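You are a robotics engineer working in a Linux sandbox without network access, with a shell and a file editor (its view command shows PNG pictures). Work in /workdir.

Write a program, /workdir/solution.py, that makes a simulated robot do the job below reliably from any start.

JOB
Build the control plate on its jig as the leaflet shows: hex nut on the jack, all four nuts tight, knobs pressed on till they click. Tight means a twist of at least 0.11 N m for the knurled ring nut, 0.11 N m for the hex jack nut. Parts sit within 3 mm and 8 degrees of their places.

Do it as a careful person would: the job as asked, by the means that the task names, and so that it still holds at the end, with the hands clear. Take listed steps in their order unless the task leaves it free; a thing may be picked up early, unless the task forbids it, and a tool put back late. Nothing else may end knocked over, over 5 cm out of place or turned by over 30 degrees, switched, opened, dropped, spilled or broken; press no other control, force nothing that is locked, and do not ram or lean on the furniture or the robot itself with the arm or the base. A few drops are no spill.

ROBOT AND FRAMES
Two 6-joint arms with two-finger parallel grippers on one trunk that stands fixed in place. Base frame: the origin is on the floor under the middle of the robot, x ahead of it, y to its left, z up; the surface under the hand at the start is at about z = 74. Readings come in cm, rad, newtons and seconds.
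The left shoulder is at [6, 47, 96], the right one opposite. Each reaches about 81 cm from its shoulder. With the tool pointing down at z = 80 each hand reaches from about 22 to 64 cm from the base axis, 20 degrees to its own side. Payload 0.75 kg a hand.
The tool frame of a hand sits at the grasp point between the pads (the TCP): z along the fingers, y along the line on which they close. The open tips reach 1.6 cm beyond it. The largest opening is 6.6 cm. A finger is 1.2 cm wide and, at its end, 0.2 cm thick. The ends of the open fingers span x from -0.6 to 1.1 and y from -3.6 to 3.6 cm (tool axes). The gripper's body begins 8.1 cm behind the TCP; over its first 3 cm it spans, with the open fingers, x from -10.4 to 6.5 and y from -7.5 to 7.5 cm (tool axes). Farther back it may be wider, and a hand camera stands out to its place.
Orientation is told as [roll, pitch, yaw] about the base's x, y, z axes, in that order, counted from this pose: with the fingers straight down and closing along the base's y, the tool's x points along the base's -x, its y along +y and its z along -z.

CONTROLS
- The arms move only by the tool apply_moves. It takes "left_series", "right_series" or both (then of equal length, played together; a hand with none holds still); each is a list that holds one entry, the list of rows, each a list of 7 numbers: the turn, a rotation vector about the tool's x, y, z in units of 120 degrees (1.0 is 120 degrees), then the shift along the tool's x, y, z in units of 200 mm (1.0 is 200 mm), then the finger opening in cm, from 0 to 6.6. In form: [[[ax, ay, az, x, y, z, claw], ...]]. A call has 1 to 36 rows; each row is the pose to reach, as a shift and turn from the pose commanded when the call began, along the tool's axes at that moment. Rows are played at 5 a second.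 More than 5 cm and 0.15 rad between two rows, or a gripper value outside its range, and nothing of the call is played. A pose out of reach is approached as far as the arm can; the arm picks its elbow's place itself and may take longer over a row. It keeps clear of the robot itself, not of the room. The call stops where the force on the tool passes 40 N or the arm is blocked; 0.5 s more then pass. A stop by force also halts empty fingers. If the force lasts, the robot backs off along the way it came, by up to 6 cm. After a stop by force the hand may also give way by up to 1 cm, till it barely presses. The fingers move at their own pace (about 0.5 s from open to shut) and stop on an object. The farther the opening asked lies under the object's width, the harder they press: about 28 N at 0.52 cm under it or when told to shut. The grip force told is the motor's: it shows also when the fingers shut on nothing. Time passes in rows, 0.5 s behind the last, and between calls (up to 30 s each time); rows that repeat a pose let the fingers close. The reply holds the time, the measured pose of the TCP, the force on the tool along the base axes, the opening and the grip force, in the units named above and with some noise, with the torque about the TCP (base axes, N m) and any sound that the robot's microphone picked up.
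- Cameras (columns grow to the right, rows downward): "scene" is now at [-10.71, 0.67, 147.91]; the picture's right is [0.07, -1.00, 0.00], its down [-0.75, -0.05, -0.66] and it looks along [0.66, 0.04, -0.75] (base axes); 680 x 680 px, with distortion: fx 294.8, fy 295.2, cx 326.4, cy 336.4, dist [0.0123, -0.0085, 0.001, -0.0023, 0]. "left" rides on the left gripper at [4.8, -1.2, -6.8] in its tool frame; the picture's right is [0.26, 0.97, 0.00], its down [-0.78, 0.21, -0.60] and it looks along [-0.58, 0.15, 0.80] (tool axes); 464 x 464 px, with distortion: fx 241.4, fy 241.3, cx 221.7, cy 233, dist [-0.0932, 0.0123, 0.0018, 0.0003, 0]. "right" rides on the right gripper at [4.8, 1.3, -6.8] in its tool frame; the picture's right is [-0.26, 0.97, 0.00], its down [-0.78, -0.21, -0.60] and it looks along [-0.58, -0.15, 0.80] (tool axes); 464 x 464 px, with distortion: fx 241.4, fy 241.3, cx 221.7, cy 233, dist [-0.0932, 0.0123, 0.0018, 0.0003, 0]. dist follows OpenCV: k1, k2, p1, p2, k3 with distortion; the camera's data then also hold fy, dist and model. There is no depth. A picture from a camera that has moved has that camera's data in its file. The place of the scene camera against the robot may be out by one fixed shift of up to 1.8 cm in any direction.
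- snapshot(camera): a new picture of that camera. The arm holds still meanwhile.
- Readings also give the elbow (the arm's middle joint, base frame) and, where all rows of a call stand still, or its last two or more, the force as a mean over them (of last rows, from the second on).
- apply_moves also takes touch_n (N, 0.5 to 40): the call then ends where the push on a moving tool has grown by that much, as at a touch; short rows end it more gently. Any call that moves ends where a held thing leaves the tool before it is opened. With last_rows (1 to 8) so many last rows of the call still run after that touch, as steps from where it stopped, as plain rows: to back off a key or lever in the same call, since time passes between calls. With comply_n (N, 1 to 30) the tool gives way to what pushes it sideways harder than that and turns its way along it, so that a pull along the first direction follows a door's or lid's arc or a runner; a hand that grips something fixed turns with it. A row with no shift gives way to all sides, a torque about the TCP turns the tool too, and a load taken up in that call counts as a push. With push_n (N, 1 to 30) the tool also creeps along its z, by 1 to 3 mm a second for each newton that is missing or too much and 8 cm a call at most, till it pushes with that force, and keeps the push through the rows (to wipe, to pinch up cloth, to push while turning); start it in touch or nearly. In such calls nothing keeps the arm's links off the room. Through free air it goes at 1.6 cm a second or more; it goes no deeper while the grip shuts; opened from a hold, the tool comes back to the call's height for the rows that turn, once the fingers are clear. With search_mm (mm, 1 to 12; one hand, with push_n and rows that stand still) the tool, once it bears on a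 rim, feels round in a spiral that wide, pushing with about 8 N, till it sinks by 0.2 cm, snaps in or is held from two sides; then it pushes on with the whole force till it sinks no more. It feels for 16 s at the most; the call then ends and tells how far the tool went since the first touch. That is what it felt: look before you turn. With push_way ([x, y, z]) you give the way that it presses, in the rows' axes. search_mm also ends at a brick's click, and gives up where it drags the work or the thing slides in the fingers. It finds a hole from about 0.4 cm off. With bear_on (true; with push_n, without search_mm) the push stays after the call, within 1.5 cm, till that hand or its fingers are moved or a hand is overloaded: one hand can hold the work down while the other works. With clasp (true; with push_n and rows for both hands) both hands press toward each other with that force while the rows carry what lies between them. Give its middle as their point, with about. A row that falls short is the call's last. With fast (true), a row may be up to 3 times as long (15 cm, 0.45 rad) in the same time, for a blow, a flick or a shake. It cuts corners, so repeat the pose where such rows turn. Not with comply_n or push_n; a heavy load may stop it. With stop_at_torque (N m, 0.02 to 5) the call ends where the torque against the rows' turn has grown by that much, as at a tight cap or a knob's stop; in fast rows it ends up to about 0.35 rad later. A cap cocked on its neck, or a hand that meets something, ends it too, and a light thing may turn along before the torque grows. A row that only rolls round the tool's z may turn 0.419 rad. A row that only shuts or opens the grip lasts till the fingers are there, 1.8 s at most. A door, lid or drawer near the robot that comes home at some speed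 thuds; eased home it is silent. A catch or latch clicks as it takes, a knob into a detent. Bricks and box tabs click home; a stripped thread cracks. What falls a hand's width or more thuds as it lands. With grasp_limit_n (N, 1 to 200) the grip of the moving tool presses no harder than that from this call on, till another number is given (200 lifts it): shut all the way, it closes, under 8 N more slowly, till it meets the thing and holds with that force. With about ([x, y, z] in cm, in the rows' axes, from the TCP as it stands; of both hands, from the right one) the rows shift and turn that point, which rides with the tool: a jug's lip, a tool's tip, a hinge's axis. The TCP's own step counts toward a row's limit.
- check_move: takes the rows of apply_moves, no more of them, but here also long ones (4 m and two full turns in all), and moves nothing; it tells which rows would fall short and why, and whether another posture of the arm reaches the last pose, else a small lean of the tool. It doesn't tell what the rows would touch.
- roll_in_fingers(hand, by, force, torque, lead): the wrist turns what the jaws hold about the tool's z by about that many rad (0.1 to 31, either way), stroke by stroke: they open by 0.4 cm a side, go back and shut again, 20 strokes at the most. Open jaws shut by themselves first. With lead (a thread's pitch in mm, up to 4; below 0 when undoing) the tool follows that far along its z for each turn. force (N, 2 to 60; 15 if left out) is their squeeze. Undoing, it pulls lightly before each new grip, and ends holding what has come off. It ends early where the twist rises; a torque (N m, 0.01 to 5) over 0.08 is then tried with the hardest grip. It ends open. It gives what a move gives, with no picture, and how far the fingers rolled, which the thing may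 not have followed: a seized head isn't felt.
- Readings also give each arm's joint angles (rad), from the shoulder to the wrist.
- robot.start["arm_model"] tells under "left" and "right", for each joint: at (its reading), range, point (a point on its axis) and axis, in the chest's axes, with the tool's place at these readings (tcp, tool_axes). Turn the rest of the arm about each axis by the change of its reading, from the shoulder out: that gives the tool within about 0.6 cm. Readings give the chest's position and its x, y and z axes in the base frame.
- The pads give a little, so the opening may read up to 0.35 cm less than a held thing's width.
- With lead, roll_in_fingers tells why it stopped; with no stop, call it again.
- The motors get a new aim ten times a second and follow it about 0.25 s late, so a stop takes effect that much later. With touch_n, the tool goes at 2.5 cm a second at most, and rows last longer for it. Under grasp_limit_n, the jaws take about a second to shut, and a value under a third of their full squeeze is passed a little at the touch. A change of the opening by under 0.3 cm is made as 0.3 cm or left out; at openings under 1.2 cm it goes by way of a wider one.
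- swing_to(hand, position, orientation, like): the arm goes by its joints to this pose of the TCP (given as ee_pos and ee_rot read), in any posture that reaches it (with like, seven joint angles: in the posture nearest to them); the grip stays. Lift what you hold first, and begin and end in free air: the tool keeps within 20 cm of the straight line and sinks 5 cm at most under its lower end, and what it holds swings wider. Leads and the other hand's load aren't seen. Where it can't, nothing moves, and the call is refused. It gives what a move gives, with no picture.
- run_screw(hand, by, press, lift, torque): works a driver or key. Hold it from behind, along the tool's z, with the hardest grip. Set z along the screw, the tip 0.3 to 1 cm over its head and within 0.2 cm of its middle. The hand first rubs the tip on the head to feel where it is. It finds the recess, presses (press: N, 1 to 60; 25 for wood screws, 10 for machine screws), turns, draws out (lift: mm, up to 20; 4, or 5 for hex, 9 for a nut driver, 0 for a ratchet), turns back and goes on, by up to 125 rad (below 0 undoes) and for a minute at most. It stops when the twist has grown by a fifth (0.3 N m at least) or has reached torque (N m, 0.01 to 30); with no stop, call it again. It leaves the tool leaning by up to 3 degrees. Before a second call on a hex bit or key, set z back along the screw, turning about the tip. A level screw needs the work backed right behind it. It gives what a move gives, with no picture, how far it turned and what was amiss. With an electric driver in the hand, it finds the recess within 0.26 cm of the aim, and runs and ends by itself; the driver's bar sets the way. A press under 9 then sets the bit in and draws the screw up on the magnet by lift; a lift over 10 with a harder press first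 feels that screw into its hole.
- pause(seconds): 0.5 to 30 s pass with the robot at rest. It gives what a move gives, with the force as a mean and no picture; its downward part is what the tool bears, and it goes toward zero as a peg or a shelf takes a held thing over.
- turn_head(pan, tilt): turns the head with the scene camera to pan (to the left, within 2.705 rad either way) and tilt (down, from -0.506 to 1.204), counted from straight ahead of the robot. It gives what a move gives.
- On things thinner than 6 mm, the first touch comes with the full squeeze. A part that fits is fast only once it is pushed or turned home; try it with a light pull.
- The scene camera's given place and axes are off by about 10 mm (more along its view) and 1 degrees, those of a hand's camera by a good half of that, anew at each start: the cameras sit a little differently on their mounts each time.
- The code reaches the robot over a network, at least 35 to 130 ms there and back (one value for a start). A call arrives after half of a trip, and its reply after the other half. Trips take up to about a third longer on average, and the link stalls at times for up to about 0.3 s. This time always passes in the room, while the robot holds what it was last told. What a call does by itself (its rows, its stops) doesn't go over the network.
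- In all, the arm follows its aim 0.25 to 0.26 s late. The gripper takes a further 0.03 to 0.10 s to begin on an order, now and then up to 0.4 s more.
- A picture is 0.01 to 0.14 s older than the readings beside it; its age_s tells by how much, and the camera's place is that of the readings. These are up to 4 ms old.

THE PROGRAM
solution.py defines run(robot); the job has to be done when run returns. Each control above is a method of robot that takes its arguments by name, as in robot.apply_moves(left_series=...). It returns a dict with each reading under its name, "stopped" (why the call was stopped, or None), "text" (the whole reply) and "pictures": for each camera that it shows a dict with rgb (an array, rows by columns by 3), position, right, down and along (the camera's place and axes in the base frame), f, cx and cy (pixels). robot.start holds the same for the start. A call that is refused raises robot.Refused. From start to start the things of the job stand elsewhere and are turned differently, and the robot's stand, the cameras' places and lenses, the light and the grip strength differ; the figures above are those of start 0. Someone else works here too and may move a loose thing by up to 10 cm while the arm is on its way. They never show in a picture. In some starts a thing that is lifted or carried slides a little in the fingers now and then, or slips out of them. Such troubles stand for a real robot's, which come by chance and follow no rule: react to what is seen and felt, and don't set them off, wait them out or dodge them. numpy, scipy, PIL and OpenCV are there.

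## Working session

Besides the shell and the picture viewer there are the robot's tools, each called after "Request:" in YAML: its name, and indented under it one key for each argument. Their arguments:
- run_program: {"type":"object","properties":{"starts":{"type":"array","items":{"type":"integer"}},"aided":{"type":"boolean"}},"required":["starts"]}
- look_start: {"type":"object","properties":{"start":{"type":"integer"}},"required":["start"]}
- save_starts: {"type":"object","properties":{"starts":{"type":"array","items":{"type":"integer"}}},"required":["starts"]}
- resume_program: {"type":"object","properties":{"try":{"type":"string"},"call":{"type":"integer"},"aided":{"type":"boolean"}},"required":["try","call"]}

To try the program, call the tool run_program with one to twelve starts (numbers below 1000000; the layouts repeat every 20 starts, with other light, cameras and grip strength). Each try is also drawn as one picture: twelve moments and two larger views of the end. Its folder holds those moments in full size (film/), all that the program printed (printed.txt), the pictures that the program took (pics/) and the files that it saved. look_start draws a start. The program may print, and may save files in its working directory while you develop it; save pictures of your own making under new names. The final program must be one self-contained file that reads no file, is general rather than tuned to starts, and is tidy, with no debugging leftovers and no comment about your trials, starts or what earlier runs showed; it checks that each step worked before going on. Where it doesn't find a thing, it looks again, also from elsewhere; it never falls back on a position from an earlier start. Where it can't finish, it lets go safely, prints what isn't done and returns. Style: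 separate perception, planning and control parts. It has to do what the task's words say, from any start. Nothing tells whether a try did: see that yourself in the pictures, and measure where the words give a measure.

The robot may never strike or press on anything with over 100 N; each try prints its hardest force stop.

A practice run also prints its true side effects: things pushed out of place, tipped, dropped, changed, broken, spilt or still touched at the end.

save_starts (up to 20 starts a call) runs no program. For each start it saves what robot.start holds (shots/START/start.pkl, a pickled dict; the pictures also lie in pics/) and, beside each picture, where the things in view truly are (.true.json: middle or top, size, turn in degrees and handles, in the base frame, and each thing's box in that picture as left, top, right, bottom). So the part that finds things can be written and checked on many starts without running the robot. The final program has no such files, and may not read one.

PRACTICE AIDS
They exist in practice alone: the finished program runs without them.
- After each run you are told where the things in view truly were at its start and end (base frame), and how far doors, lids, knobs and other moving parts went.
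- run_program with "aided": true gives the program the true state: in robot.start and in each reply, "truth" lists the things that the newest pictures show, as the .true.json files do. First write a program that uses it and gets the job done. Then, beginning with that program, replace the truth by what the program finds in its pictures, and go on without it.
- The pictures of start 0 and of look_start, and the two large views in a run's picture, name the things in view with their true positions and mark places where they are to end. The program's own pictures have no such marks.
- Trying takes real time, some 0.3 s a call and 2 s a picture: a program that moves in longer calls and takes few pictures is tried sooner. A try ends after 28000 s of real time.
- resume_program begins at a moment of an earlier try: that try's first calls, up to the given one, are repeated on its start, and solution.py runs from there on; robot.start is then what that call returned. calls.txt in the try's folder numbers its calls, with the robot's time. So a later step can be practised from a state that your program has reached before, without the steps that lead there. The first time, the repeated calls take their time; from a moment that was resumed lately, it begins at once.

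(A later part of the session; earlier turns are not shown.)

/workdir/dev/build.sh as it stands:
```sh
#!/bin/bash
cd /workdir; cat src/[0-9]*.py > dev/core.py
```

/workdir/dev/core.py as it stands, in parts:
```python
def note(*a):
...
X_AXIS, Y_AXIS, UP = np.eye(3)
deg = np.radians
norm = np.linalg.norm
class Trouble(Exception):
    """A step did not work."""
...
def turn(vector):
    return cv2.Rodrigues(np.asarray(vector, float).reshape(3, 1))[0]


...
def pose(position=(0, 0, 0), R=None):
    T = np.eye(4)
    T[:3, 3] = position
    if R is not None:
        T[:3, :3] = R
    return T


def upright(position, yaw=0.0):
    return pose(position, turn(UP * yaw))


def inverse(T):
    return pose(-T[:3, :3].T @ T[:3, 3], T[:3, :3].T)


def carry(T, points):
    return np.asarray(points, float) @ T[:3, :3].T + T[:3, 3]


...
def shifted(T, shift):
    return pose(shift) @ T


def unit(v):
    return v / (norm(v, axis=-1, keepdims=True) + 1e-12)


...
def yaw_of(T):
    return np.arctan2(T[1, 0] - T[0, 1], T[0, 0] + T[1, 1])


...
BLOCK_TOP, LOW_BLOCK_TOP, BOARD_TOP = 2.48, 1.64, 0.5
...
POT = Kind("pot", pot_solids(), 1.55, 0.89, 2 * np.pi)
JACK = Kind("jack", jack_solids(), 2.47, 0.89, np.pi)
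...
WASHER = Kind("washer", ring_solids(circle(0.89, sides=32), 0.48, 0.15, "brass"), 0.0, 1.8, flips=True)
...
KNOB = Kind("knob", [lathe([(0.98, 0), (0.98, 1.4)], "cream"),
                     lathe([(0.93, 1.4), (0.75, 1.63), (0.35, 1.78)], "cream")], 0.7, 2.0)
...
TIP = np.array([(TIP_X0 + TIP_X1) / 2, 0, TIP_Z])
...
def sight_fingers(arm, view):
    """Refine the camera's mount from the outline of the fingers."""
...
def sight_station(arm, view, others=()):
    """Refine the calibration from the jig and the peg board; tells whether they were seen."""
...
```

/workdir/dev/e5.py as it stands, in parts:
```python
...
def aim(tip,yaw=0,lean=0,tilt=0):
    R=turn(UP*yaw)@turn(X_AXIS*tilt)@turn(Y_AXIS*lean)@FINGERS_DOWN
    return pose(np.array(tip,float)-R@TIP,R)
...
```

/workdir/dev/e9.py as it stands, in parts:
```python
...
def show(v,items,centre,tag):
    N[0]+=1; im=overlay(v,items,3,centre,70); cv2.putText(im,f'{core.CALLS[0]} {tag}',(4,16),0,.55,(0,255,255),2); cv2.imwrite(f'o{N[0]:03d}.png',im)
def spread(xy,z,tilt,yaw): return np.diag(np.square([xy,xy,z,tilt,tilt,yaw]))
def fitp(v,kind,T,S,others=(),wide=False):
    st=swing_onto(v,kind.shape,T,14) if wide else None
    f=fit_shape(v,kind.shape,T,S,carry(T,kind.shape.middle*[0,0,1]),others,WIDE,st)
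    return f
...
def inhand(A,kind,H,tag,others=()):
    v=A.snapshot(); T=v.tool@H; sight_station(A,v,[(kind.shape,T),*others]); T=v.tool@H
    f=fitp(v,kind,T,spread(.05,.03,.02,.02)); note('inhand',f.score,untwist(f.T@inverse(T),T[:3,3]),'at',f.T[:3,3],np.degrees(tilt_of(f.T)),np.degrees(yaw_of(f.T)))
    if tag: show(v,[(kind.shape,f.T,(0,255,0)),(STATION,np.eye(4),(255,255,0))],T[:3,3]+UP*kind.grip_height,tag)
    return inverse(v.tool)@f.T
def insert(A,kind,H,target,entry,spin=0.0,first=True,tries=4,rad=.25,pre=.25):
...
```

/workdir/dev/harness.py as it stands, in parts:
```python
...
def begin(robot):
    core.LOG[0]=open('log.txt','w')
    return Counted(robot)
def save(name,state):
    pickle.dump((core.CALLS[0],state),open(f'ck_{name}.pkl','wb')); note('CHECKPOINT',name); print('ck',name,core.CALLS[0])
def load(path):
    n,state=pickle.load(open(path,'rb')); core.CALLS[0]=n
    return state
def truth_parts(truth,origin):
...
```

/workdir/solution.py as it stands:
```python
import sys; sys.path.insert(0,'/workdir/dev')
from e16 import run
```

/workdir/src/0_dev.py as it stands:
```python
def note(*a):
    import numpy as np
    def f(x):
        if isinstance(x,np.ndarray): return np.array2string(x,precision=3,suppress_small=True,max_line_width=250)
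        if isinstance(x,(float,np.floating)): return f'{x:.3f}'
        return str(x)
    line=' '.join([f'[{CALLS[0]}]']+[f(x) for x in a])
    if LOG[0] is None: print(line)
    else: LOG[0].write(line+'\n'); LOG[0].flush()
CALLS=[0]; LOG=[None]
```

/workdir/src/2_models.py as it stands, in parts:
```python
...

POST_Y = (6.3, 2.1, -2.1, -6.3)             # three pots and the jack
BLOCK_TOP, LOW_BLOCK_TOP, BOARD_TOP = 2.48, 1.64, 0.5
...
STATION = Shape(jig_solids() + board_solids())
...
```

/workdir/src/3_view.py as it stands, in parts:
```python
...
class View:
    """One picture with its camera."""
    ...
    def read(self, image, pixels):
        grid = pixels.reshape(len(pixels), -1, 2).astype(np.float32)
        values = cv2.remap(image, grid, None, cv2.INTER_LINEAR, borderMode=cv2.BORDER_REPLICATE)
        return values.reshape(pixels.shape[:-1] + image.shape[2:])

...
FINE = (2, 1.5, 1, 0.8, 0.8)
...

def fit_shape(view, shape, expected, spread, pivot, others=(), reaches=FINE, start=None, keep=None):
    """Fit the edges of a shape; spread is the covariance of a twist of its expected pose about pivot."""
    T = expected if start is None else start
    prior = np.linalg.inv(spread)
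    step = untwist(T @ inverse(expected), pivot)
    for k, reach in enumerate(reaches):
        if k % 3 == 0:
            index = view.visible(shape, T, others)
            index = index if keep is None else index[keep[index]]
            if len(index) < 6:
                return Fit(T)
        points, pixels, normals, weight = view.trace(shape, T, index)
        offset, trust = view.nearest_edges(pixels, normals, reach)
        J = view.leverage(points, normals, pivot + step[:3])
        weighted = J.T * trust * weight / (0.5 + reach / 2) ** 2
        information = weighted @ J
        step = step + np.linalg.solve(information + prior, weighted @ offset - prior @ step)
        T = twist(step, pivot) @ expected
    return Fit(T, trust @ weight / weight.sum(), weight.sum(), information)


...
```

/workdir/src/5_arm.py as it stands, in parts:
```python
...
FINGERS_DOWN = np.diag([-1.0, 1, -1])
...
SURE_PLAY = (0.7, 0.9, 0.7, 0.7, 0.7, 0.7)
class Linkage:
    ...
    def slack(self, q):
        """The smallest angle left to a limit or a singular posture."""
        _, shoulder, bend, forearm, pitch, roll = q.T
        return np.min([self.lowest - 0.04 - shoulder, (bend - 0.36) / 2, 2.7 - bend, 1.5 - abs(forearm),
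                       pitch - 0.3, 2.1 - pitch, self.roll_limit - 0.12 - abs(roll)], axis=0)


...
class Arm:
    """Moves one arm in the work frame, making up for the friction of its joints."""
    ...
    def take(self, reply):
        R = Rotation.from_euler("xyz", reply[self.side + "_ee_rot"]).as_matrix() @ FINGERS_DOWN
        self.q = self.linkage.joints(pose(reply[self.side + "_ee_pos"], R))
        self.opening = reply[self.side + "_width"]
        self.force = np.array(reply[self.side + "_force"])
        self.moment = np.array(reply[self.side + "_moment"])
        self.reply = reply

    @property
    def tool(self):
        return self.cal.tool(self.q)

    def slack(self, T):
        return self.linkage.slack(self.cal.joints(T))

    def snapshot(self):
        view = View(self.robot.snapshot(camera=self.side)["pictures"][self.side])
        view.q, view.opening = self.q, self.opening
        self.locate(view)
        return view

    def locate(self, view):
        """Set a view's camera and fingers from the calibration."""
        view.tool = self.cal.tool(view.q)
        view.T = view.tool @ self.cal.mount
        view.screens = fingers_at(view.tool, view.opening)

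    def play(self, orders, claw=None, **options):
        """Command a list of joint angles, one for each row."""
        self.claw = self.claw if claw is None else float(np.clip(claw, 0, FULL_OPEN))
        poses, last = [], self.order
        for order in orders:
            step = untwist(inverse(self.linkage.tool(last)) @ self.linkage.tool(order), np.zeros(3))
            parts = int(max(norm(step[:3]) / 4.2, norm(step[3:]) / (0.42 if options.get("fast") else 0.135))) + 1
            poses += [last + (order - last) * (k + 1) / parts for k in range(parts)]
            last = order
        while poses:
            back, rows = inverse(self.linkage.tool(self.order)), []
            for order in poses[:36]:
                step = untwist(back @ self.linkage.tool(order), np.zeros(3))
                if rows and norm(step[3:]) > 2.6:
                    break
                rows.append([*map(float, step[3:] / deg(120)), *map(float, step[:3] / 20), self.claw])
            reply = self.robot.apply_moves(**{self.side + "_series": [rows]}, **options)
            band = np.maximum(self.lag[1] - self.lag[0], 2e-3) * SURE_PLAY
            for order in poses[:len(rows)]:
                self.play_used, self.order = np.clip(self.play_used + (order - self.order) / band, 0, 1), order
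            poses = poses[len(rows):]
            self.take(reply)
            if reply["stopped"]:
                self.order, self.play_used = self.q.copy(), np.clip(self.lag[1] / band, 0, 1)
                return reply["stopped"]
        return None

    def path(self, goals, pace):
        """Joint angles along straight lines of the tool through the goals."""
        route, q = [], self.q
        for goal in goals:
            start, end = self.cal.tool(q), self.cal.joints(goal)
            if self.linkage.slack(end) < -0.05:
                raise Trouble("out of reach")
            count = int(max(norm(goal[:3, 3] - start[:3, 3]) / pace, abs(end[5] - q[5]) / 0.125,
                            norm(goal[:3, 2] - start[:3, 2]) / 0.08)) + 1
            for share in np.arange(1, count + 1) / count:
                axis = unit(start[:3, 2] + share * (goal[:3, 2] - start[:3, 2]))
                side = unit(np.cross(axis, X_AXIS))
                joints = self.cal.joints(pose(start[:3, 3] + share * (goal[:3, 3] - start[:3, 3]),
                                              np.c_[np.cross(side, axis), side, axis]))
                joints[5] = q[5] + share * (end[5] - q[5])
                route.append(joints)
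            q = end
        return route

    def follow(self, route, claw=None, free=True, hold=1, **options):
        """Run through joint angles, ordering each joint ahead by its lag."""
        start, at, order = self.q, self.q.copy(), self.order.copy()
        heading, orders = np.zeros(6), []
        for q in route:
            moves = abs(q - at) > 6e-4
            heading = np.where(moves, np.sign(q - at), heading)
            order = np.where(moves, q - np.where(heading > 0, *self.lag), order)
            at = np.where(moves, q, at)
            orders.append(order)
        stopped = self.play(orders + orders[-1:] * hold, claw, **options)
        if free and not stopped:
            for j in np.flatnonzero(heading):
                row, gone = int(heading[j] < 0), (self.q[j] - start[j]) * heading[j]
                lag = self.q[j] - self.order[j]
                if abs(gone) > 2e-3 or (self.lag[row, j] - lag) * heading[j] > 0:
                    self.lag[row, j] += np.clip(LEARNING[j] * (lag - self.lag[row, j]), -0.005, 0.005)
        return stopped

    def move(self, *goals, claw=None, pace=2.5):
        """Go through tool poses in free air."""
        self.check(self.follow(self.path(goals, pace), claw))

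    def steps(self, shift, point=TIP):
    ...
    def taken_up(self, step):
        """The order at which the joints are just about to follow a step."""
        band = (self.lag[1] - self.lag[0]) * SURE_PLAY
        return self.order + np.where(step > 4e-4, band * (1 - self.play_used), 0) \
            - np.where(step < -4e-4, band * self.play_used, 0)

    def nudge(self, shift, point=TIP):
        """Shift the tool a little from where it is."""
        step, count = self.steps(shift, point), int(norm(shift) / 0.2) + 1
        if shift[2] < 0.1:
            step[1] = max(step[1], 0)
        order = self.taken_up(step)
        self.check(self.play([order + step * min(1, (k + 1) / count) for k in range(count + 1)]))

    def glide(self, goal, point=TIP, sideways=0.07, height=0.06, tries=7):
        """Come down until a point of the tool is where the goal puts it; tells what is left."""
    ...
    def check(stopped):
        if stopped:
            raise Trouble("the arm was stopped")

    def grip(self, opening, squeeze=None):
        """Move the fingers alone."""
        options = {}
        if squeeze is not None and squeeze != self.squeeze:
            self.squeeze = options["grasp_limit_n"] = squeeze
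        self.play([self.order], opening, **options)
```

```bash
cd /workdir; cat > src/4_find.py <<'E'


# ============================================================ perception: finding the station and the parts

def colour_cues(rgb):
    """Logarithms of brightness, redness and blueness."""
    r, g, b = np.moveaxis(np.log(rgb + 6), -1, 0)
    return np.stack([(r + g + b) / 3, r - g, b - g], -1)


def find_station(view):
    """Rough pose of the work frame from a picture whose camera is given in the base frame, or None."""
    cell, x, y = 0.25, np.arange(15, 85, 0.25), np.arange(-55, 55, 0.25)
    points = np.stack(np.broadcast_arrays(x[:, None], y, BENCH_HEIGHT + 1.2), -1)
    pixels = view.pixels(points)
    light, red, blue = np.moveaxis(colour_cues(view.read(view.soft, pixels)), -1, 0)
    inside = ((pixels > 0) & (pixels < view.size)).all(-1)
    bench = inside & (red - blue > 0.3) & (light > np.percentile(light, 50))
    if bench.sum() < 2000:
        return None
    darker, redder = np.median(light[bench]) - light, red - np.median(red[bench])
    walnut = (np.clip(redder / 0.15, 0, 1) * np.clip(darker / 0.3, 0, 1) * inside).astype(np.float32)
    span = np.arange(-16, 16.01, cell)
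    grid = np.stack(np.broadcast_arrays(span[:, None], span, 0), -1)
    best, found = 0.35, None
    for yaw in deg(np.arange(-40, 41, 4)):
        outside = (abs(grid @ turn(UP * yaw))[..., :2] - [3.5, 11.5]).max(-1)
        jig, rim = outside < 0, (outside > 0.8) & (outside < 3)
        scores = cv2.filter2D(walnut, -1, (jig / jig.sum() - 2 * rim / rim.sum()).astype(np.float32))
        i, j = np.unravel_index(scores.argmax(), scores.shape)
        if scores[i, j] > best:
            best, found = scores[i, j], upright((x[i], y[j], BENCH_HEIGHT), yaw)
    note('jig', best)
    if found is None:
        return None
    return fit_shape(view, STATION, found, loose(0.7, 0.01, 0.001, 0.05), found[:3, 3], reaches=(3, 3) + FINE).T
E
python3 - <<'E'
import re
p='/workdir/src/2_models.py'; s=open(p).read()
s=s.replace("POST_Y = (6.3","BENCH_HEIGHT = 74.0\nPOST_Y = (6.3",1); open(p,'w').write(s)
p='/workdir/src/3_view.py'; s=open(p).read()
s=s.replace('''def fit_shape(''','''def loose(sideways, height, tilt, yaw):
    """The covariance of a twist that is known this well."""
    return np.diag(np.square([sideways, sideways, height, tilt, tilt, yaw]))


def fit_shape(''',1); open(p,'w').write(s)
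E
dev/build.sh; cat > dev/t11.py <<'E'
import json,sys,pickle,time
sys.path.insert(0,'/workdir/dev')
from harness import *
for s in range(20):
    st=pickle.load(open(f'shots/{s}/start.pkl','rb'))
    th=json.load(open(f'shots/{s}/pics/000_left.true.json'))['things']+json.load(open(f'shots/{s}/pics/000_scene.true.json'))['things']
    o=np.array([t['centre'] for t in th if t['name']=='bare control plate'][0])-[12,0,0]; o[2]=74
    t=time.time(); T=find_station(View(st['pictures']['scene']))
    print(s,None if T is None else (np.round(T[:3,3]-o,1),round(np.degrees(yaw_of(T)),1)),round(time.time()-t,2))
E
OMP_NUM_THREADS=1 python3 dev/t11.py | paste - -
```

```text
[0] jig 0.950	0 (array([ 2.6, -1.9,  0. ]), np.float64(-0.1)) 0.34
[0] jig 0.872	1 (array([1.3, 1.5, 0. ]), np.float64(-0.8)) 0.3
[0] jig 0.818	2 (array([0.9, 0. , 0. ]), np.float64(0.3)) 0.3
[0] jig 0.961	3 (array([ 2.9, -0.1,  0. ]), np.float64(-0.1)) 0.3
[0] jig 0.832	4 (array([2.8, 1.7, 0. ]), np.float64(0.8)) 0.3
[0] jig 0.949	5 (array([ 3.9, -1.8,  0. ]), np.float64(-0.1)) 0.31
[0] jig 0.939	6 (array([0. , 1.2, 0. ]), np.float64(0.0)) 0.3
[0] jig 0.946	7 (array([ 0.8, -0.2, -0. ]), np.float64(-0.4)) 0.3
[0] jig 0.942	8 (array([ 1.6,  0.6, -0. ]), np.float64(-0.4)) 0.24
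[0] jig 0.951	9 (array([0.6, 0. , 0. ]), np.float64(0.4)) 0.23
[0] jig 0.921	10 (array([ 1.7,  0.5, -0. ]), np.float64(0.5)) 0.24
[0] jig 0.949	11 (array([0.4, 0.1, 0. ]), np.float64(-0.3)) 0.23
[0] jig 0.960	12 (array([-0.9,  0.6, -0. ]), np.float64(-0.6)) 0.23
[0] jig 0.963	13 (array([ 0.5, -2.6,  0. ]), np.float64(-0.3)) 0.23
[0] jig 0.972	14 (array([ 1.1, -1. ,  0. ]), np.float64(0.5)) 0.24
[0] jig 0.940	15 (array([ 0.3, -1.3,  0. ]), np.float64(-0.4)) 0.23
[0] jig 0.935	16 (array([-0.8,  0.9,  0. ]), np.float64(0.5)) 0.23
[0] jig 0.908	17 (array([-2.5, -1.6, -0. ]), np.float64(-0.4)) 0.23
[0] jig 0.915	18 (array([ 1.5, -1.6,  0. ]), np.float64(0.3)) 0.23
[0] jig 0.923	19 (array([0.6, 1.1, 0. ]), np.float64(0.8)) 0.23
```

```bash
cd /workdir; python3 - <<'E'
p='/workdir/src/5_arm.py'; s=open(p).read()
s=s.replace('''            parts = int(max(norm(step[:3]) / 4.2, norm(step[3:]) / (0.42 if options.get("fast") else 0.135))) + 1
''','''            swing = max(norm(step[3:]), abs(order - last).max())
            parts = int(max(norm(step[:3]) / 4.2, swing / (0.4 if options.get("fast") else 0.135))) + 1
''')
s=s.replace('''        self.reply = reply

''','''        self.reply = reply
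        if reply.get("stopped") or "heard" in reply["text"]: note('TEXT', self.side, reply["stopped"], [l for l in reply["text"].split("\\n") if not l.startswith(("left_", "right_", "chest", "head pan", "time"))])

''')
s=s.replace('''        if free and not stopped:
''','''        LAGS.append((self.side, start, self.q, self.order, heading, free, self.force))
        if free and not stopped:
''')
s=s.replace('''        band = (self.lag[1] - self.lag[0]) * SURE_PLAY
        return self.order + np.where(step > 4e-4, band * (1 - self.play_used), 0) \\
            - np.where(step < -4e-4, band * self.play_used, 0)
''','''        band = (self.lag[1] - self.lag[0]) * SURE_PLAY
        ahead = np.minimum(band * (1 - self.play_used), np.maximum(self.q - self.order - self.lag[0] + 1.5e-3, 0))
        return self.order + np.where(step > 4e-4, ahead, 0) - np.where(step < -4e-4, band * self.play_used, 0)
''')
s=s.replace('''    def path(self, goals, pace):
''','''    def path(self, goals, pace, fast=False):
''').replace('''abs(end[5] - q[5]) / 0.125,
                            norm(goal[:3, 2] - start[:3, 2]) / 0.08)) + 1''','''norm(goal[:3, 2] - start[:3, 2]) / 0.08,
                            abs(end[5] - q[5]) / (0.35 if fast else 0.125))) + 1''')
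s=s.replace('''    def move(self, *goals, claw=None, pace=2.5):
        """Go through tool poses in free air."""
        self.check(self.follow(self.path(goals, pace), claw))
''','''    def move(self, *goals, claw=None, pace=2.5, **options):
        """Go through tool poses in free air."""
        self.check(self.follow(self.path(goals, pace, options.get("fast")), claw, **options))
''')
open(p,'w').write(s)
open('/workdir/src/0_dev.py','a').write('LAGS=[]\n')
E
dev/build.sh; cat > dev/e17.py <<'E'
from harness import *
from e9 import *
import json,subprocess
def pointing(A,target,distance,roll=0.,lean=0.,side=0.):
    out=unit((np.array(target,float)-carry(A.cal.base,A.linkage.shoulder))*[1,1,0]); h=np.arctan2(out[1],out[0])
    for extra in deg(np.arange(0,50,3.)):
        R=turn(UP*h)@turn(X_AXIS*side)@turn(-Y_AXIS*max(lean,extra))@turn(UP*roll)@FINGERS_DOWN
        T=pose(target-R@(TIP+UP*distance),R)
        if A.slack(T)>.04: return T
    raise Trouble('no view')
PICS=[]
def snap(A,tag):
    r=A.robot.snapshot(camera=A.side)['pictures'][A.side]; v=View(r); v.q,v.opening=A.q,A.opening; A.locate(v); PICS.append((A.side,tag,r,A.q,A.opening)); return v
def park(A):
    s=1 if A.side=='left' else -1
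    T=inverse(inverse(A.cal.base))@aim((27,36*s,96),deg(-30*s))
    A.move(shifted(A.tool,UP*max(0,12-carry(A.tool,TIP)[2])),T,pace=4,fast=True)
def calibrate(A):
    A.move(pointing(A,np.zeros(3),18),claw=1.5,pace=4,fast=True)
    for w in(1.5,3.5,6.6):
        if w>2: A.grip(w)
        v=snap(A,'f'); note('fingers',sight_fingers(A,v),A.cal.mount[:3,3])
    v.T=inverse(A.cal.base)@v.T; S=find_station(v); note('found',S[:3,3],yaw_of(S)); A.cal.base=inverse(S); A.locate(v); sight_station(A,v)
    for d,roll,lean,side in[(12,-70,12,0),(10,-140,0,12),(9,0,25,-12),(10,140,15,0),(8,70,0,12),(7,0,0,0)]:
        A.move(pointing(A,np.array([0,-3. if A.side=='right' else 2,1]),d,deg(roll),deg(lean),deg(side)),pace=4,fast=True); v=snap(A,'c'); sight_station(A,v)
    note('zeros',np.degrees(A.cal.zeros),'base',inverse(A.cal.base)[:3,3])
def run(robot):
    t0=time.time(); robot=begin(robot); s=int(os.getcwd().split('start')[-1])
    S=find_station(View(robot.start['pictures']['scene']))
    arms={k:Arm(robot,k) for k in('left','right')}
    for A in arms.values(): A.cal.base=inverse(S)
    L,R=arms['left'],arms['right']
    th={}
    for cam in('scene','left','right'):
        for t in json.load(open(f'/workdir/shots/{s%20}/pics/000_{cam}.true.json'))['things']: th[(t['name'],tuple(np.round(t['centre'],1)))]=t
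    th=list(th.values()); origin=np.array([t['centre'] for t in th if t['name']=='bare control plate'][0])-[12,0,0]; origin[2]=74
    P=truth_parts(th,origin)
    def dump(): pickle.dump(dict(pics=PICS,cals={k:a.cal for k,a in arms.items()},th=th,origin=origin,lags=core.LAGS),open('data.pkl','wb'))
    park(R)
    for A,spots in((L,[(-9,22),(8,24),(12,8),(-9,6)]),(R,[(-9,-10),(10,-8)])):
        calibrate(A)
        for p in spots: A.move(pointing(A,np.array([*p,0.]),19),pace=4,fast=True); snap(A,'s')
        for k,T in P:
            if k in(POT,JACK,KNOB) and (T[1,3]+origin[1]>0)==(A is L):
                A.move(pointing(A,T[:3,3],7,np.random.uniform(-1,1)),pace=4,fast=True); snap(A,'n')
        if A is L: park(A)
    A=R
    for x in(0,8): A.move(pointing(A,np.array([x,-18.,0]),8),pace=4,fast=True); v=snap(A,'b'); sight_station(A,v)
    dump(); save('cal',(arms,origin,P)); note('real',time.time()-t0,A.reply['time_s'],subprocess.getoutput('ps aux --sort=-%cpu | head -6 | cut -c1-150'))
    for k,T in P:
        if k is WASHER and T[2,3]<.6:
            T=pose([*T[:2,3],BOARD_TOP])
            for lean in deg(np.arange(0,-40,-4.)):
                if A.slack(aim(T[:3,3],deg(90),lean))>.02: break
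            G=aim(T[:3,3],deg(90),lean)
            A.move(shifted(G,UP*6),shifted(G,UP*2),claw=3.0)
            v=snap(A,'w'); sight_station(A,v); f=fitp(v,WASHER,T,spread(.2,.01,.002,.1),wide=True); note('seen',np.degrees(lean),f.score,f.T[:3,3]); T=f.T
            G=aim(T[:3,3]+UP*.49*np.sin(-lean),deg(90),lean)
            A.move(shifted(G,UP*.8),pace=.8); A.glide(shifted(G,UP*.1)); note('at',(carry(A.tool,TIP)-carry(G,TIP))*10)
            for i in range(3): A.nudge(-UP*.1); note('down',(carry(A.tool,TIP)-carry(G,TIP))*10,A.force,(A.q-A.order)*1e3)
            A.grip(0); note('grip',A.opening,(carry(A.tool,TIP)-carry(G,TIP))*10)
            v=snap(A,'w'); f=fitp(v,WASHER,T,spread(.1,.02,.01,.05)); show(v,[(WASHER.shape,f.T,(0,255,0))],T[:3,3],'held'); H=inverse(v.tool)@f.T
            A.move(shifted(A.tool,UP*3),pace=.8); note('lifted',A.opening); inhand(A,WASHER,H,'lifted')
            A.move(shifted(G,UP*.7),pace=.8); A.glide(shifted(G,UP*.1)); A.grip(3); A.move(shifted(A.tool,UP*5))
    dump(); note('real',time.time()-t0,A.reply['time_s'])
E
echo "import sys; sys.path.insert(0,'/workdir/dev')
from e17 import run" > solution.py; sed -i 's/^            note(.  glide.*$//' src/5_arm.py; dev/build.sh
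```

```text
(no output)
```

Request:
run_program:
  starts: [2,6,7,11,14,16,23,29]

```text
start 2: the program ran to its end; ended at 100 s after 88 calls; force stops 0; side effects: none; picture: runs/024_start2/film.png
truly, at the start (base frame, cm): control pot middle [49.0, 22.1, 75.6], turned 107.0 degrees; control pot middle [39.0, 5.6, 75.6], turned -137.0 degrees; control pot middle [48.6, 15.2, 75.6], turned 93.0 degrees; jack socket middle [42.3, 20.8, 75.5], turned -101.0 degrees; bare control plate middle [62.0, -5.0, 75.8], turned -90.0 degrees; brass washer middle [47.8, -22.1, 75.1], turned 89.0 degrees; brass washer middle [56.3, -22.6, 74.6], turned 78.0 degrees; knurled ring nut middle [47.4, -26.5, 75.8], turned 90.0 degrees; knurled ring nut middle [51.8, -26.5, 75.8], turned 90.0 degrees; knurled ring nut middle [56.2, -26.5, 75.8], turned 90.0 degrees; hex jack nut middle [60.6, -26.5, 75.8], turned 90.0 degrees; cream dome knob middle [35.1, 12.0, 74.9], turned -56.0 degrees; cream dome knob middle [60.6, 7.8, 74.9], turned -137.0 degrees; cream dome knob middle [58.7, 17.0, 74.9], turned 167.0 degrees; red pickup middle [38.5, 32.5, 75.0], turned -87.0 degrees; blue pickup middle [46.5, 32.5, 75.0], turned -94.0 degrees
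truly, at the end (base frame, cm): control pot middle [49.0, 22.1, 75.6], turned 107.0 degrees; control pot middle [39.0, 5.6, 75.6], turned -137.0 degrees; control pot middle [48.6, 15.2, 75.6], turned 93.0 degrees; jack socket middle [42.3, 20.8, 75.5], turned -101.0 degrees; bare control plate middle [62.0, -5.0, 75.8], turned -90.0 degrees; brass washer middle [47.8, -22.1, 75.1], turned 89.0 degrees; brass washer middle [52.2, -22.0, 75.2], turned 95.0 degrees; brass washer middle [56.3, -22.6, 74.6], turned 77.0 degrees; brass washer middle [59.9, -22.6, 74.6], turned 85.0 degrees; knurled ring nut middle [47.4, -26.5, 75.8], turned 90.0 degrees; knurled ring nut middle [51.8, -26.5, 75.8], turned 90.0 degrees; knurled ring nut middle [56.2, -26.5, 75.8], turned 90.0 degrees; hex jack nut middle [60.6, -26.5, 75.8], turned 90.0 degrees; cream dome knob middle [35.1, 12.0, 74.9], turned -56.0 degrees; cream dome knob middle [60.6, 7.8, 74.9], turned -137.0 degrees; cream dome knob middle [58.7, 17.0, 74.9], turned 167.0 degrees
truly, parts that move: white box left front ear turns from 90 (shut) to 0 (open) degrees: -0 at the start, -0 to -0 on the way, -0 at the end; white box inner wall turns from 90 (shut) to 0 (open) degrees: 0 at the start, 0 to 0 on the way, 0 at the end; white box wall top turns from 90 (shut) to 0 (open) degrees: -0 at the start, -0 to -0 on the way, -0 at the end
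ck cal 69

start 6: the program ran to its end; ended at 120 s after 109 calls; force stops 0; side effects: none; picture: runs/024_start6/film.png
truly, at the start (base frame, cm): control pot middle [31.7, 24.4, 75.6], turned -170.0 degrees; control pot middle [33.5, 10.1, 75.6], turned -15.0 degrees; control pot middle [33.7, 33.5, 75.6], turned -82.0 degrees; jack socket middle [28.9, 12.9, 75.5], turned 168.0 degrees; bare control plate middle [57.0, 10.0, 75.8], turned -90.0 degrees; brass washer middle [42.2, -7.8, 74.6], turned 91.0 degrees; brass washer middle [47.6, -7.5, 74.6], turned 84.0 degrees; brass washer middle [51.2, -5.9, 75.7], turned 90.0 degrees; brass washer middle [55.6, -7.1, 75.2], turned 111.0 degrees; knurled ring nut middle [42.4, -11.5, 75.8], turned 90.0 degrees; knurled ring nut middle [46.8, -11.5, 75.8], turned 90.0 degrees; knurled ring nut middle [51.2, -11.5, 75.8], turned 90.0 degrees; hex jack nut middle [55.6, -11.5, 75.8], turned 90.0 degrees; cream dome knob middle [51.4, 29.2, 74.9], turned 65.0 degrees; cream dome knob middle [55.4, 41.3, 74.9], turned 134.0 degrees; cream dome knob middle [36.8, 17.6, 74.9], turned -152.0 degrees
truly, at the end (base frame, cm): control pot middle [31.7, 24.4, 75.6], turned -170.0 degrees; control pot middle [33.5, 10.1, 75.6], turned -15.0 degrees; control pot middle [33.7, 33.5, 75.6], turned -82.0 degrees; jack socket middle [28.9, 12.9, 75.5], turned 168.0 degrees; bare control plate middle [57.0, 10.0, 75.8], turned -90.0 degrees; brass washer middle [42.3, -7.8, 74.6], turned 92.0 degrees; brass washer middle [47.6, -7.5, 74.6], turned 78.0 degrees; brass washer middle [51.2, -5.9, 75.7], turned 90.0 degrees; brass washer middle [55.6, -7.1, 75.2], turned 111.0 degrees; knurled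 ring nut middle [42.4, -11.5, 75.8], turned 90.0 degrees; knurled ring nut middle [46.8, -11.5, 75.8], turned 90.0 degrees; knurled ring nut middle [51.2, -11.5, 75.8], turned 90.0 degrees; hex jack nut middle [55.6, -11.5, 75.8], turned 90.0 degrees; cream dome knob middle [51.4, 29.2, 74.9], turned 65.0 degrees; cream dome knob middle [55.4, 41.3, 74.9], turned 134.0 degrees; cream dome knob middle [36.8, 17.6, 74.9], turned -152.0 degrees
ck cal 69

start 7: the program ran to its end; ended at 146 s after 137 calls; force stops 0; side effects: none; picture: runs/024_start7/film.png
truly, at the start (base frame, cm): control pot middle [46.6, 29.7, 75.6], turned 108.0 degrees; control pot middle [25.2, 3.7, 75.6], turned -125.0 degrees; control pot middle [34.4, 19.5, 75.6], turned -157.0 degrees; jack socket middle [53.9, -6.4, 75.5], turned 50.0 degrees; bare control plate middle [52.0, 5.0, 75.8], turned -90.0 degrees; brass washer middle [37.1, -12.7, 74.6], turned 101.0 degrees; brass washer middle [41.8, -10.9, 75.7], turned 90.0 degrees; brass washer middle [46.3, -12.9, 74.6], turned 99.0 degrees; brass washer middle [50.8, -12.8, 74.6], turned 86.0 degrees; knurled ring nut middle [37.4, -16.5, 75.8], turned 90.0 degrees; knurled ring nut middle [41.8, -16.5, 75.8], turned 90.0 degrees; knurled ring nut middle [46.2, -16.5, 75.8], turned 90.0 degrees; hex jack nut middle [50.6, -16.5, 75.8], turned 90.0 degrees; cream dome knob middle [45.3, 20.6, 74.9], turned -91.0 degrees; cream dome knob middle [45.0, -3.4, 74.9], turned -111.0 degrees; cream dome knob middle [25.7, 31.2, 74.9], turned 62.0 degrees
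truly, at the end (base frame, cm): control pot middle [46.6, 29.7, 75.6], turned 108.0 degrees; control pot middle [25.2, 3.7, 75.6], turned -125.0 degrees; control pot middle [34.4, 19.5, 75.6], turned -157.0 degrees; jack socket middle [53.9, -6.4, 75.5], turned 50.0 degrees; bare control plate middle [52.0, 5.0, 75.8], turned -90.0 degrees; brass washer middle [37.1, -12.6, 74.6], turned 106.0 degrees; brass washer middle [41.8, -10.9, 75.7], turned 90.0 degrees; brass washer middle [46.4, -12.8, 74.6], turned 99.0 degrees; brass washer middle [50.8, -12.7, 74.6], turned 86.0 degrees; knurled ring nut middle [37.4, -16.5, 75.8], turned 90.0 degrees; knurled ring nut middle [41.8, -16.5, 75.8], turned 90.0 degrees; knurled ring nut middle [46.2, -16.5, 75.8], turned 90.0 degrees; hex jack nut middle [50.6, -16.5, 75.8], turned 90.0 degrees; cream dome knob middle [45.3, 20.6, 74.9], turned -91.0 degrees; cream dome knob middle [45.0, -3.4, 74.9], turned -111.0 degrees; cream dome knob middle [25.7, 31.2, 74.9], turned 62.0 degrees
ck cal 68

start 11: the program ran to its end; ended at 104 s after 96 calls; force stops 0; side effects: none; picture: runs/024_start11/film.png
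truly, at the start (base frame, cm): control pot middle [31.0, 9.4, 75.6], turned 172.0 degrees; control pot middle [32.2, -7.0, 75.6], turned -114.0 degrees; control pot middle [26.3, -8.2, 75.6], turned -40.0 degrees; jack socket middle [55.7, -23.7, 75.5], turned -148.0 degrees; bare control plate middle [52.0, -10.0, 75.8], turned -90.0 degrees; brass washer middle [37.4, -25.9, 75.7], turned 90.0 degrees; brass washer middle [41.8, -25.9, 75.7], turned 90.0 degrees; brass washer middle [46.2, -25.9, 75.7], turned 90.0 degrees; brass washer middle [50.2, -27.3, 74.6], turned 81.0 degrees; knurled ring nut middle [37.4, -31.5, 75.8], turned 90.0 degrees; knurled ring nut middle [41.8, -31.5, 75.8], turned 90.0 degrees; knurled ring nut middle [46.2, -31.5, 75.8], turned 90.0 degrees; hex jack nut middle [50.6, -31.5, 75.8], turned 90.0 degrees; cream dome knob middle [49.9, 12.4, 74.9], turned -112.0 degrees; cream dome knob middle [25.2, 11.2, 74.9], turned 136.0 degrees; cream dome knob middle [28.0, 15.8, 74.9], turned -97.0 degrees
truly, at the end (base frame, cm): control pot middle [31.0, 9.4, 75.6], turned 172.0 degrees; control pot middle [32.2, -7.0, 75.6], turned -114.0 degrees; control pot middle [26.3, -8.2, 75.6], turned -40.0 degrees; jack socket middle [55.7, -23.7, 75.5], turned -148.0 degrees; bare control plate middle [52.0, -10.0, 75.8], turned -90.0 degrees; brass washer middle [37.4, -25.9, 75.7], turned 90.0 degrees; brass washer middle [41.8, -25.9, 75.7], turned 90.0 degrees; brass washer middle [46.2, -25.9, 75.7], turned 90.0 degrees; brass washer middle [50.1, -27.3, 74.6], turned 75.0 degrees; knurled ring nut middle [37.4, -31.5, 75.8], turned 90.0 degrees; knurled ring nut middle [41.8, -31.5, 75.8], turned 90.0 degrees; knurled ring nut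 middle [46.2, -31.5, 75.8], turned 90.0 degrees; hex jack nut middle [50.6, -31.5, 75.8], turned 90.0 degrees; cream dome knob middle [49.9, 12.4, 74.9], turned -112.0 degrees; cream dome knob middle [25.2, 11.2, 74.9], turned 136.0 degrees; cream dome knob middle [28.0, 15.8, 74.9], turned -97.0 degrees
ck cal 69

start 14: the program crashed; ended at 141 s after 127 calls; force stops 0; side effects: cp washer4 is still touched; picture: runs/024_start14/film.png
truly, at the start (base frame, cm): control pot middle [32.0, -5.5, 75.6], turned -46.0 degrees; control pot middle [56.5, 30.3, 75.6], turned -57.0 degrees; control pot middle [29.7, 6.2, 75.6], turned -56.0 degrees; jack socket middle [43.9, 21.9, 75.5], turned -105.0 degrees; bare control plate middle [52.0, 0.0, 75.8], turned -90.0 degrees; brass washer middle [37.4, -15.9, 75.7], turned 90.0 degrees; brass washer middle [41.7, -17.8, 74.6], turned 88.0 degrees; brass washer middle [46.2, -17.8, 74.6], turned 83.0 degrees; brass washer middle [50.9, -17.4, 74.6], turned 87.0 degrees; knurled ring nut middle [37.4, -21.5, 75.8], turned 90.0 degrees; knurled ring nut middle [41.8, -21.5, 75.8], turned 90.0 degrees; knurled ring nut middle [46.2, -21.5, 75.8], turned 90.0 degrees; hex jack nut middle [50.6, -21.5, 75.8], turned 90.0 degrees; cream dome knob middle [57.0, 15.5, 74.9], turned 176.0 degrees; cream dome knob middle [35.3, 16.9, 74.9], turned -46.0 degrees; cream dome knob middle [42.7, 27.4, 74.9], turned -59.0 degrees
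truly, at the end (base frame, cm): control pot middle [32.0, -5.5, 75.6], turned -46.0 degrees; control pot middle [56.5, 30.3, 75.6], turned -57.0 degrees; control pot middle [29.7, 6.2, 75.6], turned -56.0 degrees; jack socket middle [43.9, 21.9, 75.5], turned -105.0 degrees; bare control plate middle [52.0, 0.0, 75.8], turned -90.0 degrees; brass washer middle [37.4, -15.9, 75.7], turned 90.0 degrees; brass washer middle [41.7, -17.9, 74.6], turned 87.0 degrees; brass washer middle [46.2, -17.7, 74.6], turned 82.0 degrees; brass washer middle [50.6, -17.5, 74.6], turned 40.0 degrees; knurled ring nut middle [37.4, -21.5, 75.8], turned 90.0 degrees; knurled ring nut middle [41.8, -21.5, 75.8], turned 90.0 degrees; knurled ring nut middle [46.2, -21.5, 75.8], turned 90.0 degrees; hex jack nut middle [50.6, -21.5, 75.8], turned 90.0 degrees; cream dome knob middle [57.0, 15.5, 74.9], turned 176.0 degrees; cream dome knob middle [35.3, 16.9, 74.9], turned -46.0 degrees; cream dome knob middle [42.7, 27.4, 74.9], turned -59.0 degrees
ck cal 68
Traceback (most recent call last):
  File "/workdir/dev/e17.py", line 64, in run
    A.move(shifted(G,UP*.7),pace=.8); A.glide(shifted(G,UP*.1)); A.grip(3); A.move(shifted(A.tool,UP*5))
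                                      ~~~~~~~^^^^^^^^^^^^^^^^^^
  File "/workdir/dev/core.py", line 756, in glide
    self.nudge(np.r_[miss[:2], -drop if aligned and drop < 0.3 else -drop * 0.55], point)
    ~~~~~~~~~~^^^^^^^^^^^^^^^^^^^^^^^^^^^^^^^^^^^^^^^^^^^^^^^^^^^^^^^^^^^^^^^^^^^^^^^^^^^
  File "/workdir/dev/core.py", line 742, in nudge
    self.check(self.play([order + step * min(1, (k + 1) / count) for k in range(count + 1)]))
    ~~~~~~~~~~^^^^^^^^^^^^^^^^^^^^^^^^^^^^^^^^^^^^^^^^^^^^^^^^^^^^^^^^^^^^^^^^^^^^^^^^^^^^^^^
  File "/workdir/dev/core.py", line 782, in check
    raise Trouble("the arm was stopped")
core.Trouble: the arm was stopped

start 16: the program ran to its end; ended at 180 s after 167 calls; force stops 0; side effects: none; picture: runs/024_start16/film.png
truly, at the start (base frame, cm): control pot middle [26.1, 22.3, 75.6], turned -94.0 degrees; control pot middle [43.9, 34.8, 75.6], turned -139.0 degrees; control pot middle [45.1, 8.6, 75.6], turned -148.0 degrees; jack socket middle [56.7, 13.8, 75.5], turned -21.0 degrees; bare control plate middle [52.0, 10.0, 75.8], turned -90.0 degrees; brass washer middle [37.1, -7.5, 74.6], turned 94.0 degrees; brass washer middle [41.3, -7.4, 74.6], turned 92.0 degrees; brass washer middle [46.9, -7.4, 74.6], turned 96.0 degrees; brass washer middle [50.8, -7.5, 74.6], turned 79.0 degrees; knurled ring nut middle [37.4, -11.5, 75.8], turned 90.0 degrees; knurled ring nut middle [41.8, -11.5, 75.8], turned 90.0 degrees; knurled ring nut middle [46.2, -11.5, 75.8], turned 90.0 degrees; hex jack nut middle [50.6, -11.5, 75.8], turned 90.0 degrees; cream dome knob middle [34.9, 37.1, 74.9], turned -14.0 degrees; cream dome knob middle [33.8, 24.5, 74.9], turned 76.0 degrees; cream dome knob middle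 [41.3, 25.5, 74.9], turned 44.0 degrees
truly, at the end (base frame, cm): control pot middle [26.1, 22.3, 75.6], turned -94.0 degrees; control pot middle [43.9, 34.8, 75.6], turned -139.0 degrees; control pot middle [45.1, 8.6, 75.6], turned -148.0 degrees; jack socket middle [56.7, 13.8, 75.5], turned -21.0 degrees; bare control plate middle [52.0, 10.0, 75.8], turned -90.0 degrees; brass washer middle [37.1, -7.4, 74.6], turned 103.0 degrees; brass washer middle [41.4, -7.4, 74.6], turned 92.0 degrees; brass washer middle [46.9, -7.5, 74.6], turned 97.0 degrees; brass washer middle [50.8, -7.4, 74.6], turned 75.0 degrees; knurled ring nut middle [37.4, -11.5, 75.8], turned 90.0 degrees; knurled ring nut middle [41.8, -11.5, 75.8], turned 90.0 degrees; knurled ring nut middle [46.2, -11.5, 75.8], turned 90.0 degrees; hex jack nut middle [50.6, -11.5, 75.8], turned 90.0 degrees; cream dome knob middle [34.9, 37.1, 74.9], turned -14.0 degrees; cream dome knob middle [33.8, 24.5, 74.9], turned 76.0 degrees; cream dome knob middle [41.3, 25.5, 74.9], turned 44.0 degrees
ck cal 68

start 23: the program ran to its end; ended at 125 s after 116 calls; force stops 0; side effects: none; picture: runs/024_start23/film.png
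truly, at the start (base frame, cm): control pot middle [58.0, 23.3, 75.6], turned 89.0 degrees; control pot middle [56.3, 12.9, 75.6], turned -98.0 degrees; control pot middle [45.8, 26.8, 75.6], turned 8.0 degrees; jack socket middle [52.1, -7.0, 75.5], turned 33.0 degrees; bare control plate middle [57.0, 0.0, 75.8], turned -90.0 degrees; brass washer middle [42.4, -15.9, 75.7], turned 90.0 degrees; brass washer middle [47.0, -17.8, 74.6], turned 93.0 degrees; brass washer middle [51.5, -18.1, 74.6], turned 96.0 degrees; brass washer middle [55.6, -15.9, 75.7], turned 90.0 degrees; knurled ring nut middle [42.4, -21.5, 75.8], turned 90.0 degrees; knurled ring nut middle [46.8, -21.5, 75.8], turned 90.0 degrees; knurled ring nut middle [51.2, -21.5, 75.8], turned 90.0 degrees; hex jack nut middle [55.6, -21.5, 75.8], turned 90.0 degrees; cream dome knob middle [59.6, 31.2, 74.9], turned -120.0 degrees; cream dome knob middle [37.0, 13.0, 74.9], turned -109.0 degrees; cream dome knob middle [51.8, 1.5, 74.9], turned -2.0 degrees
truly, at the end (base frame, cm): control pot middle [58.0, 23.3, 75.6], turned 89.0 degrees; control pot middle [56.3, 12.9, 75.6], turned -98.0 degrees; control pot middle [45.8, 26.8, 75.6], turned 8.0 degrees; jack socket middle [52.1, -7.0, 75.5], turned 33.0 degrees; bare control plate middle [57.0, 0.0, 75.8], turned -90.0 degrees; brass washer middle [42.4, -15.9, 75.7], turned 90.0 degrees; brass washer middle [47.0, -17.8, 74.6], turned 93.0 degrees; brass washer middle [51.5, -17.9, 74.6], turned 110.0 degrees; brass washer middle [55.6, -15.9, 75.7], turned 90.0 degrees; knurled ring nut middle [42.4, -21.5, 75.8], turned 90.0 degrees; knurled ring nut middle [46.8, -21.5, 75.8], turned 90.0 degrees; knurled ring nut middle [51.2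, -21.5, 75.8], turned 90.0 degrees; hex jack nut middle [55.6, -21.5, 75.8], turned 90.0 degrees; cream dome knob middle [59.6, 31.2, 74.9], turned -120.0 degrees; cream dome knob middle [37.0, 13.0, 74.9], turned -109.0 degrees; cream dome knob middle [51.8, 1.5, 74.9], turned -2.0 degrees
truly, parts that move: white box left front ear turns from 90 (shut) to 0 (open) degrees: -0 at the start, -0 to -0 on the way, -0 at the end
ck cal 69

start 29: the program crashed; ended at 111 s after 98 calls; force stops 0; side effects: none; picture: runs/024_start29/film.png
truly, at the start (base frame, cm): control pot middle [33.0, -4.5, 75.6], turned 22.0 degrees; control pot middle [29.9, 13.0, 75.6], turned -64.0 degrees; control pot middle [48.9, 35.2, 75.6], turned 138.0 degrees; jack socket middle [62.0, 6.4, 75.5], turned -33.0 degrees; bare control plate middle [57.0, 5.0, 75.8], turned -90.0 degrees; brass washer middle [42.4, -10.9, 75.7], turned 90.0 degrees; brass washer middle [47.4, -12.5, 74.6], turned 100.0 degrees; brass washer middle [51.2, -10.9, 75.7], turned 90.0 degrees; brass washer middle [55.5, -12.9, 74.6], turned 88.0 degrees; knurled ring nut middle [42.4, -16.5, 75.8], turned 90.0 degrees; knurled ring nut middle [46.8, -16.5, 75.8], turned 90.0 degrees; knurled ring nut middle [51.2, -16.5, 75.8], turned 90.0 degrees; hex jack nut middle [55.6, -16.5, 75.8], turned 90.0 degrees; cream dome knob middle [37.2, 19.9, 74.9], turned 35.0 degrees; cream dome knob middle [37.7, 3.3, 74.9], turned 139.0 degrees; cream dome knob middle [53.1, 26.3, 74.9], turned 29.0 degrees
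truly, at the end (base frame, cm): control pot middle [33.0, -4.5, 75.6], turned 22.0 degrees; control pot middle [29.9, 13.0, 75.6], turned -64.0 degrees; control pot middle [48.9, 35.2, 75.6], turned 138.0 degrees; jack socket middle [62.0, 6.4, 75.5], turned -33.0 degrees; bare control plate middle [57.0, 5.0, 75.8], turned -90.0 degrees; brass washer middle [42.4, -10.9, 75.7], turned 90.0 degrees; brass washer middle [47.5, -12.6, 74.6], turned 101.0 degrees; brass washer middle [51.2, -10.9, 75.7], turned 90.0 degrees; brass washer middle [55.4, -12.8, 74.6], turned 77.0 degrees; knurled ring nut middle [42.4, -16.5, 75.8], turned 90.0 degrees; knurled ring nut middle [46.8, -16.5, 75.8], turned 90.0 degrees; knurled ring nut middle [51.2, -16.5, 75.8], turned 90.0 degrees; hex jack nut middle [55.6, -16.5, 75.8], turned 90.0 degrees; cream dome knob middle [37.2, 19.9, 74.9], turned 35.0 degrees; cream dome knob middle [37.7, 3.3, 74.9], turned 139.0 degrees; cream dome knob middle [53.1, 26.3, 74.9], turned 29.0 degrees
ck cal 69
Traceback (most recent call last):
  File "/workdir/dev/e17.py", line 63, in run
    A.move(shifted(A.tool,UP*3),pace=.8); note('lifted',A.opening); inhand(A,WASHER,H,'lifted')
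    ~~~~~~^^^^^^^^^^^^^^^^^^^^^^^^^^^^^^
  File "/workdir/dev/core.py", line 721, in move
    self.check(self.follow(self.path(goals, pace, options.get("fast")), claw, **options))
    ~~~~~~~~~~^^^^^^^^^^^^^^^^^^^^^^^^^^^^^^^^^^^^^^^^^^^^^^^^^^^^^^^^^^^^^^^^^^^^^^^^^^^
  File "/workdir/dev/core.py", line 782, in check
    raise Trouble("the arm was stopped")
core.Trouble: the arm was stopped
```

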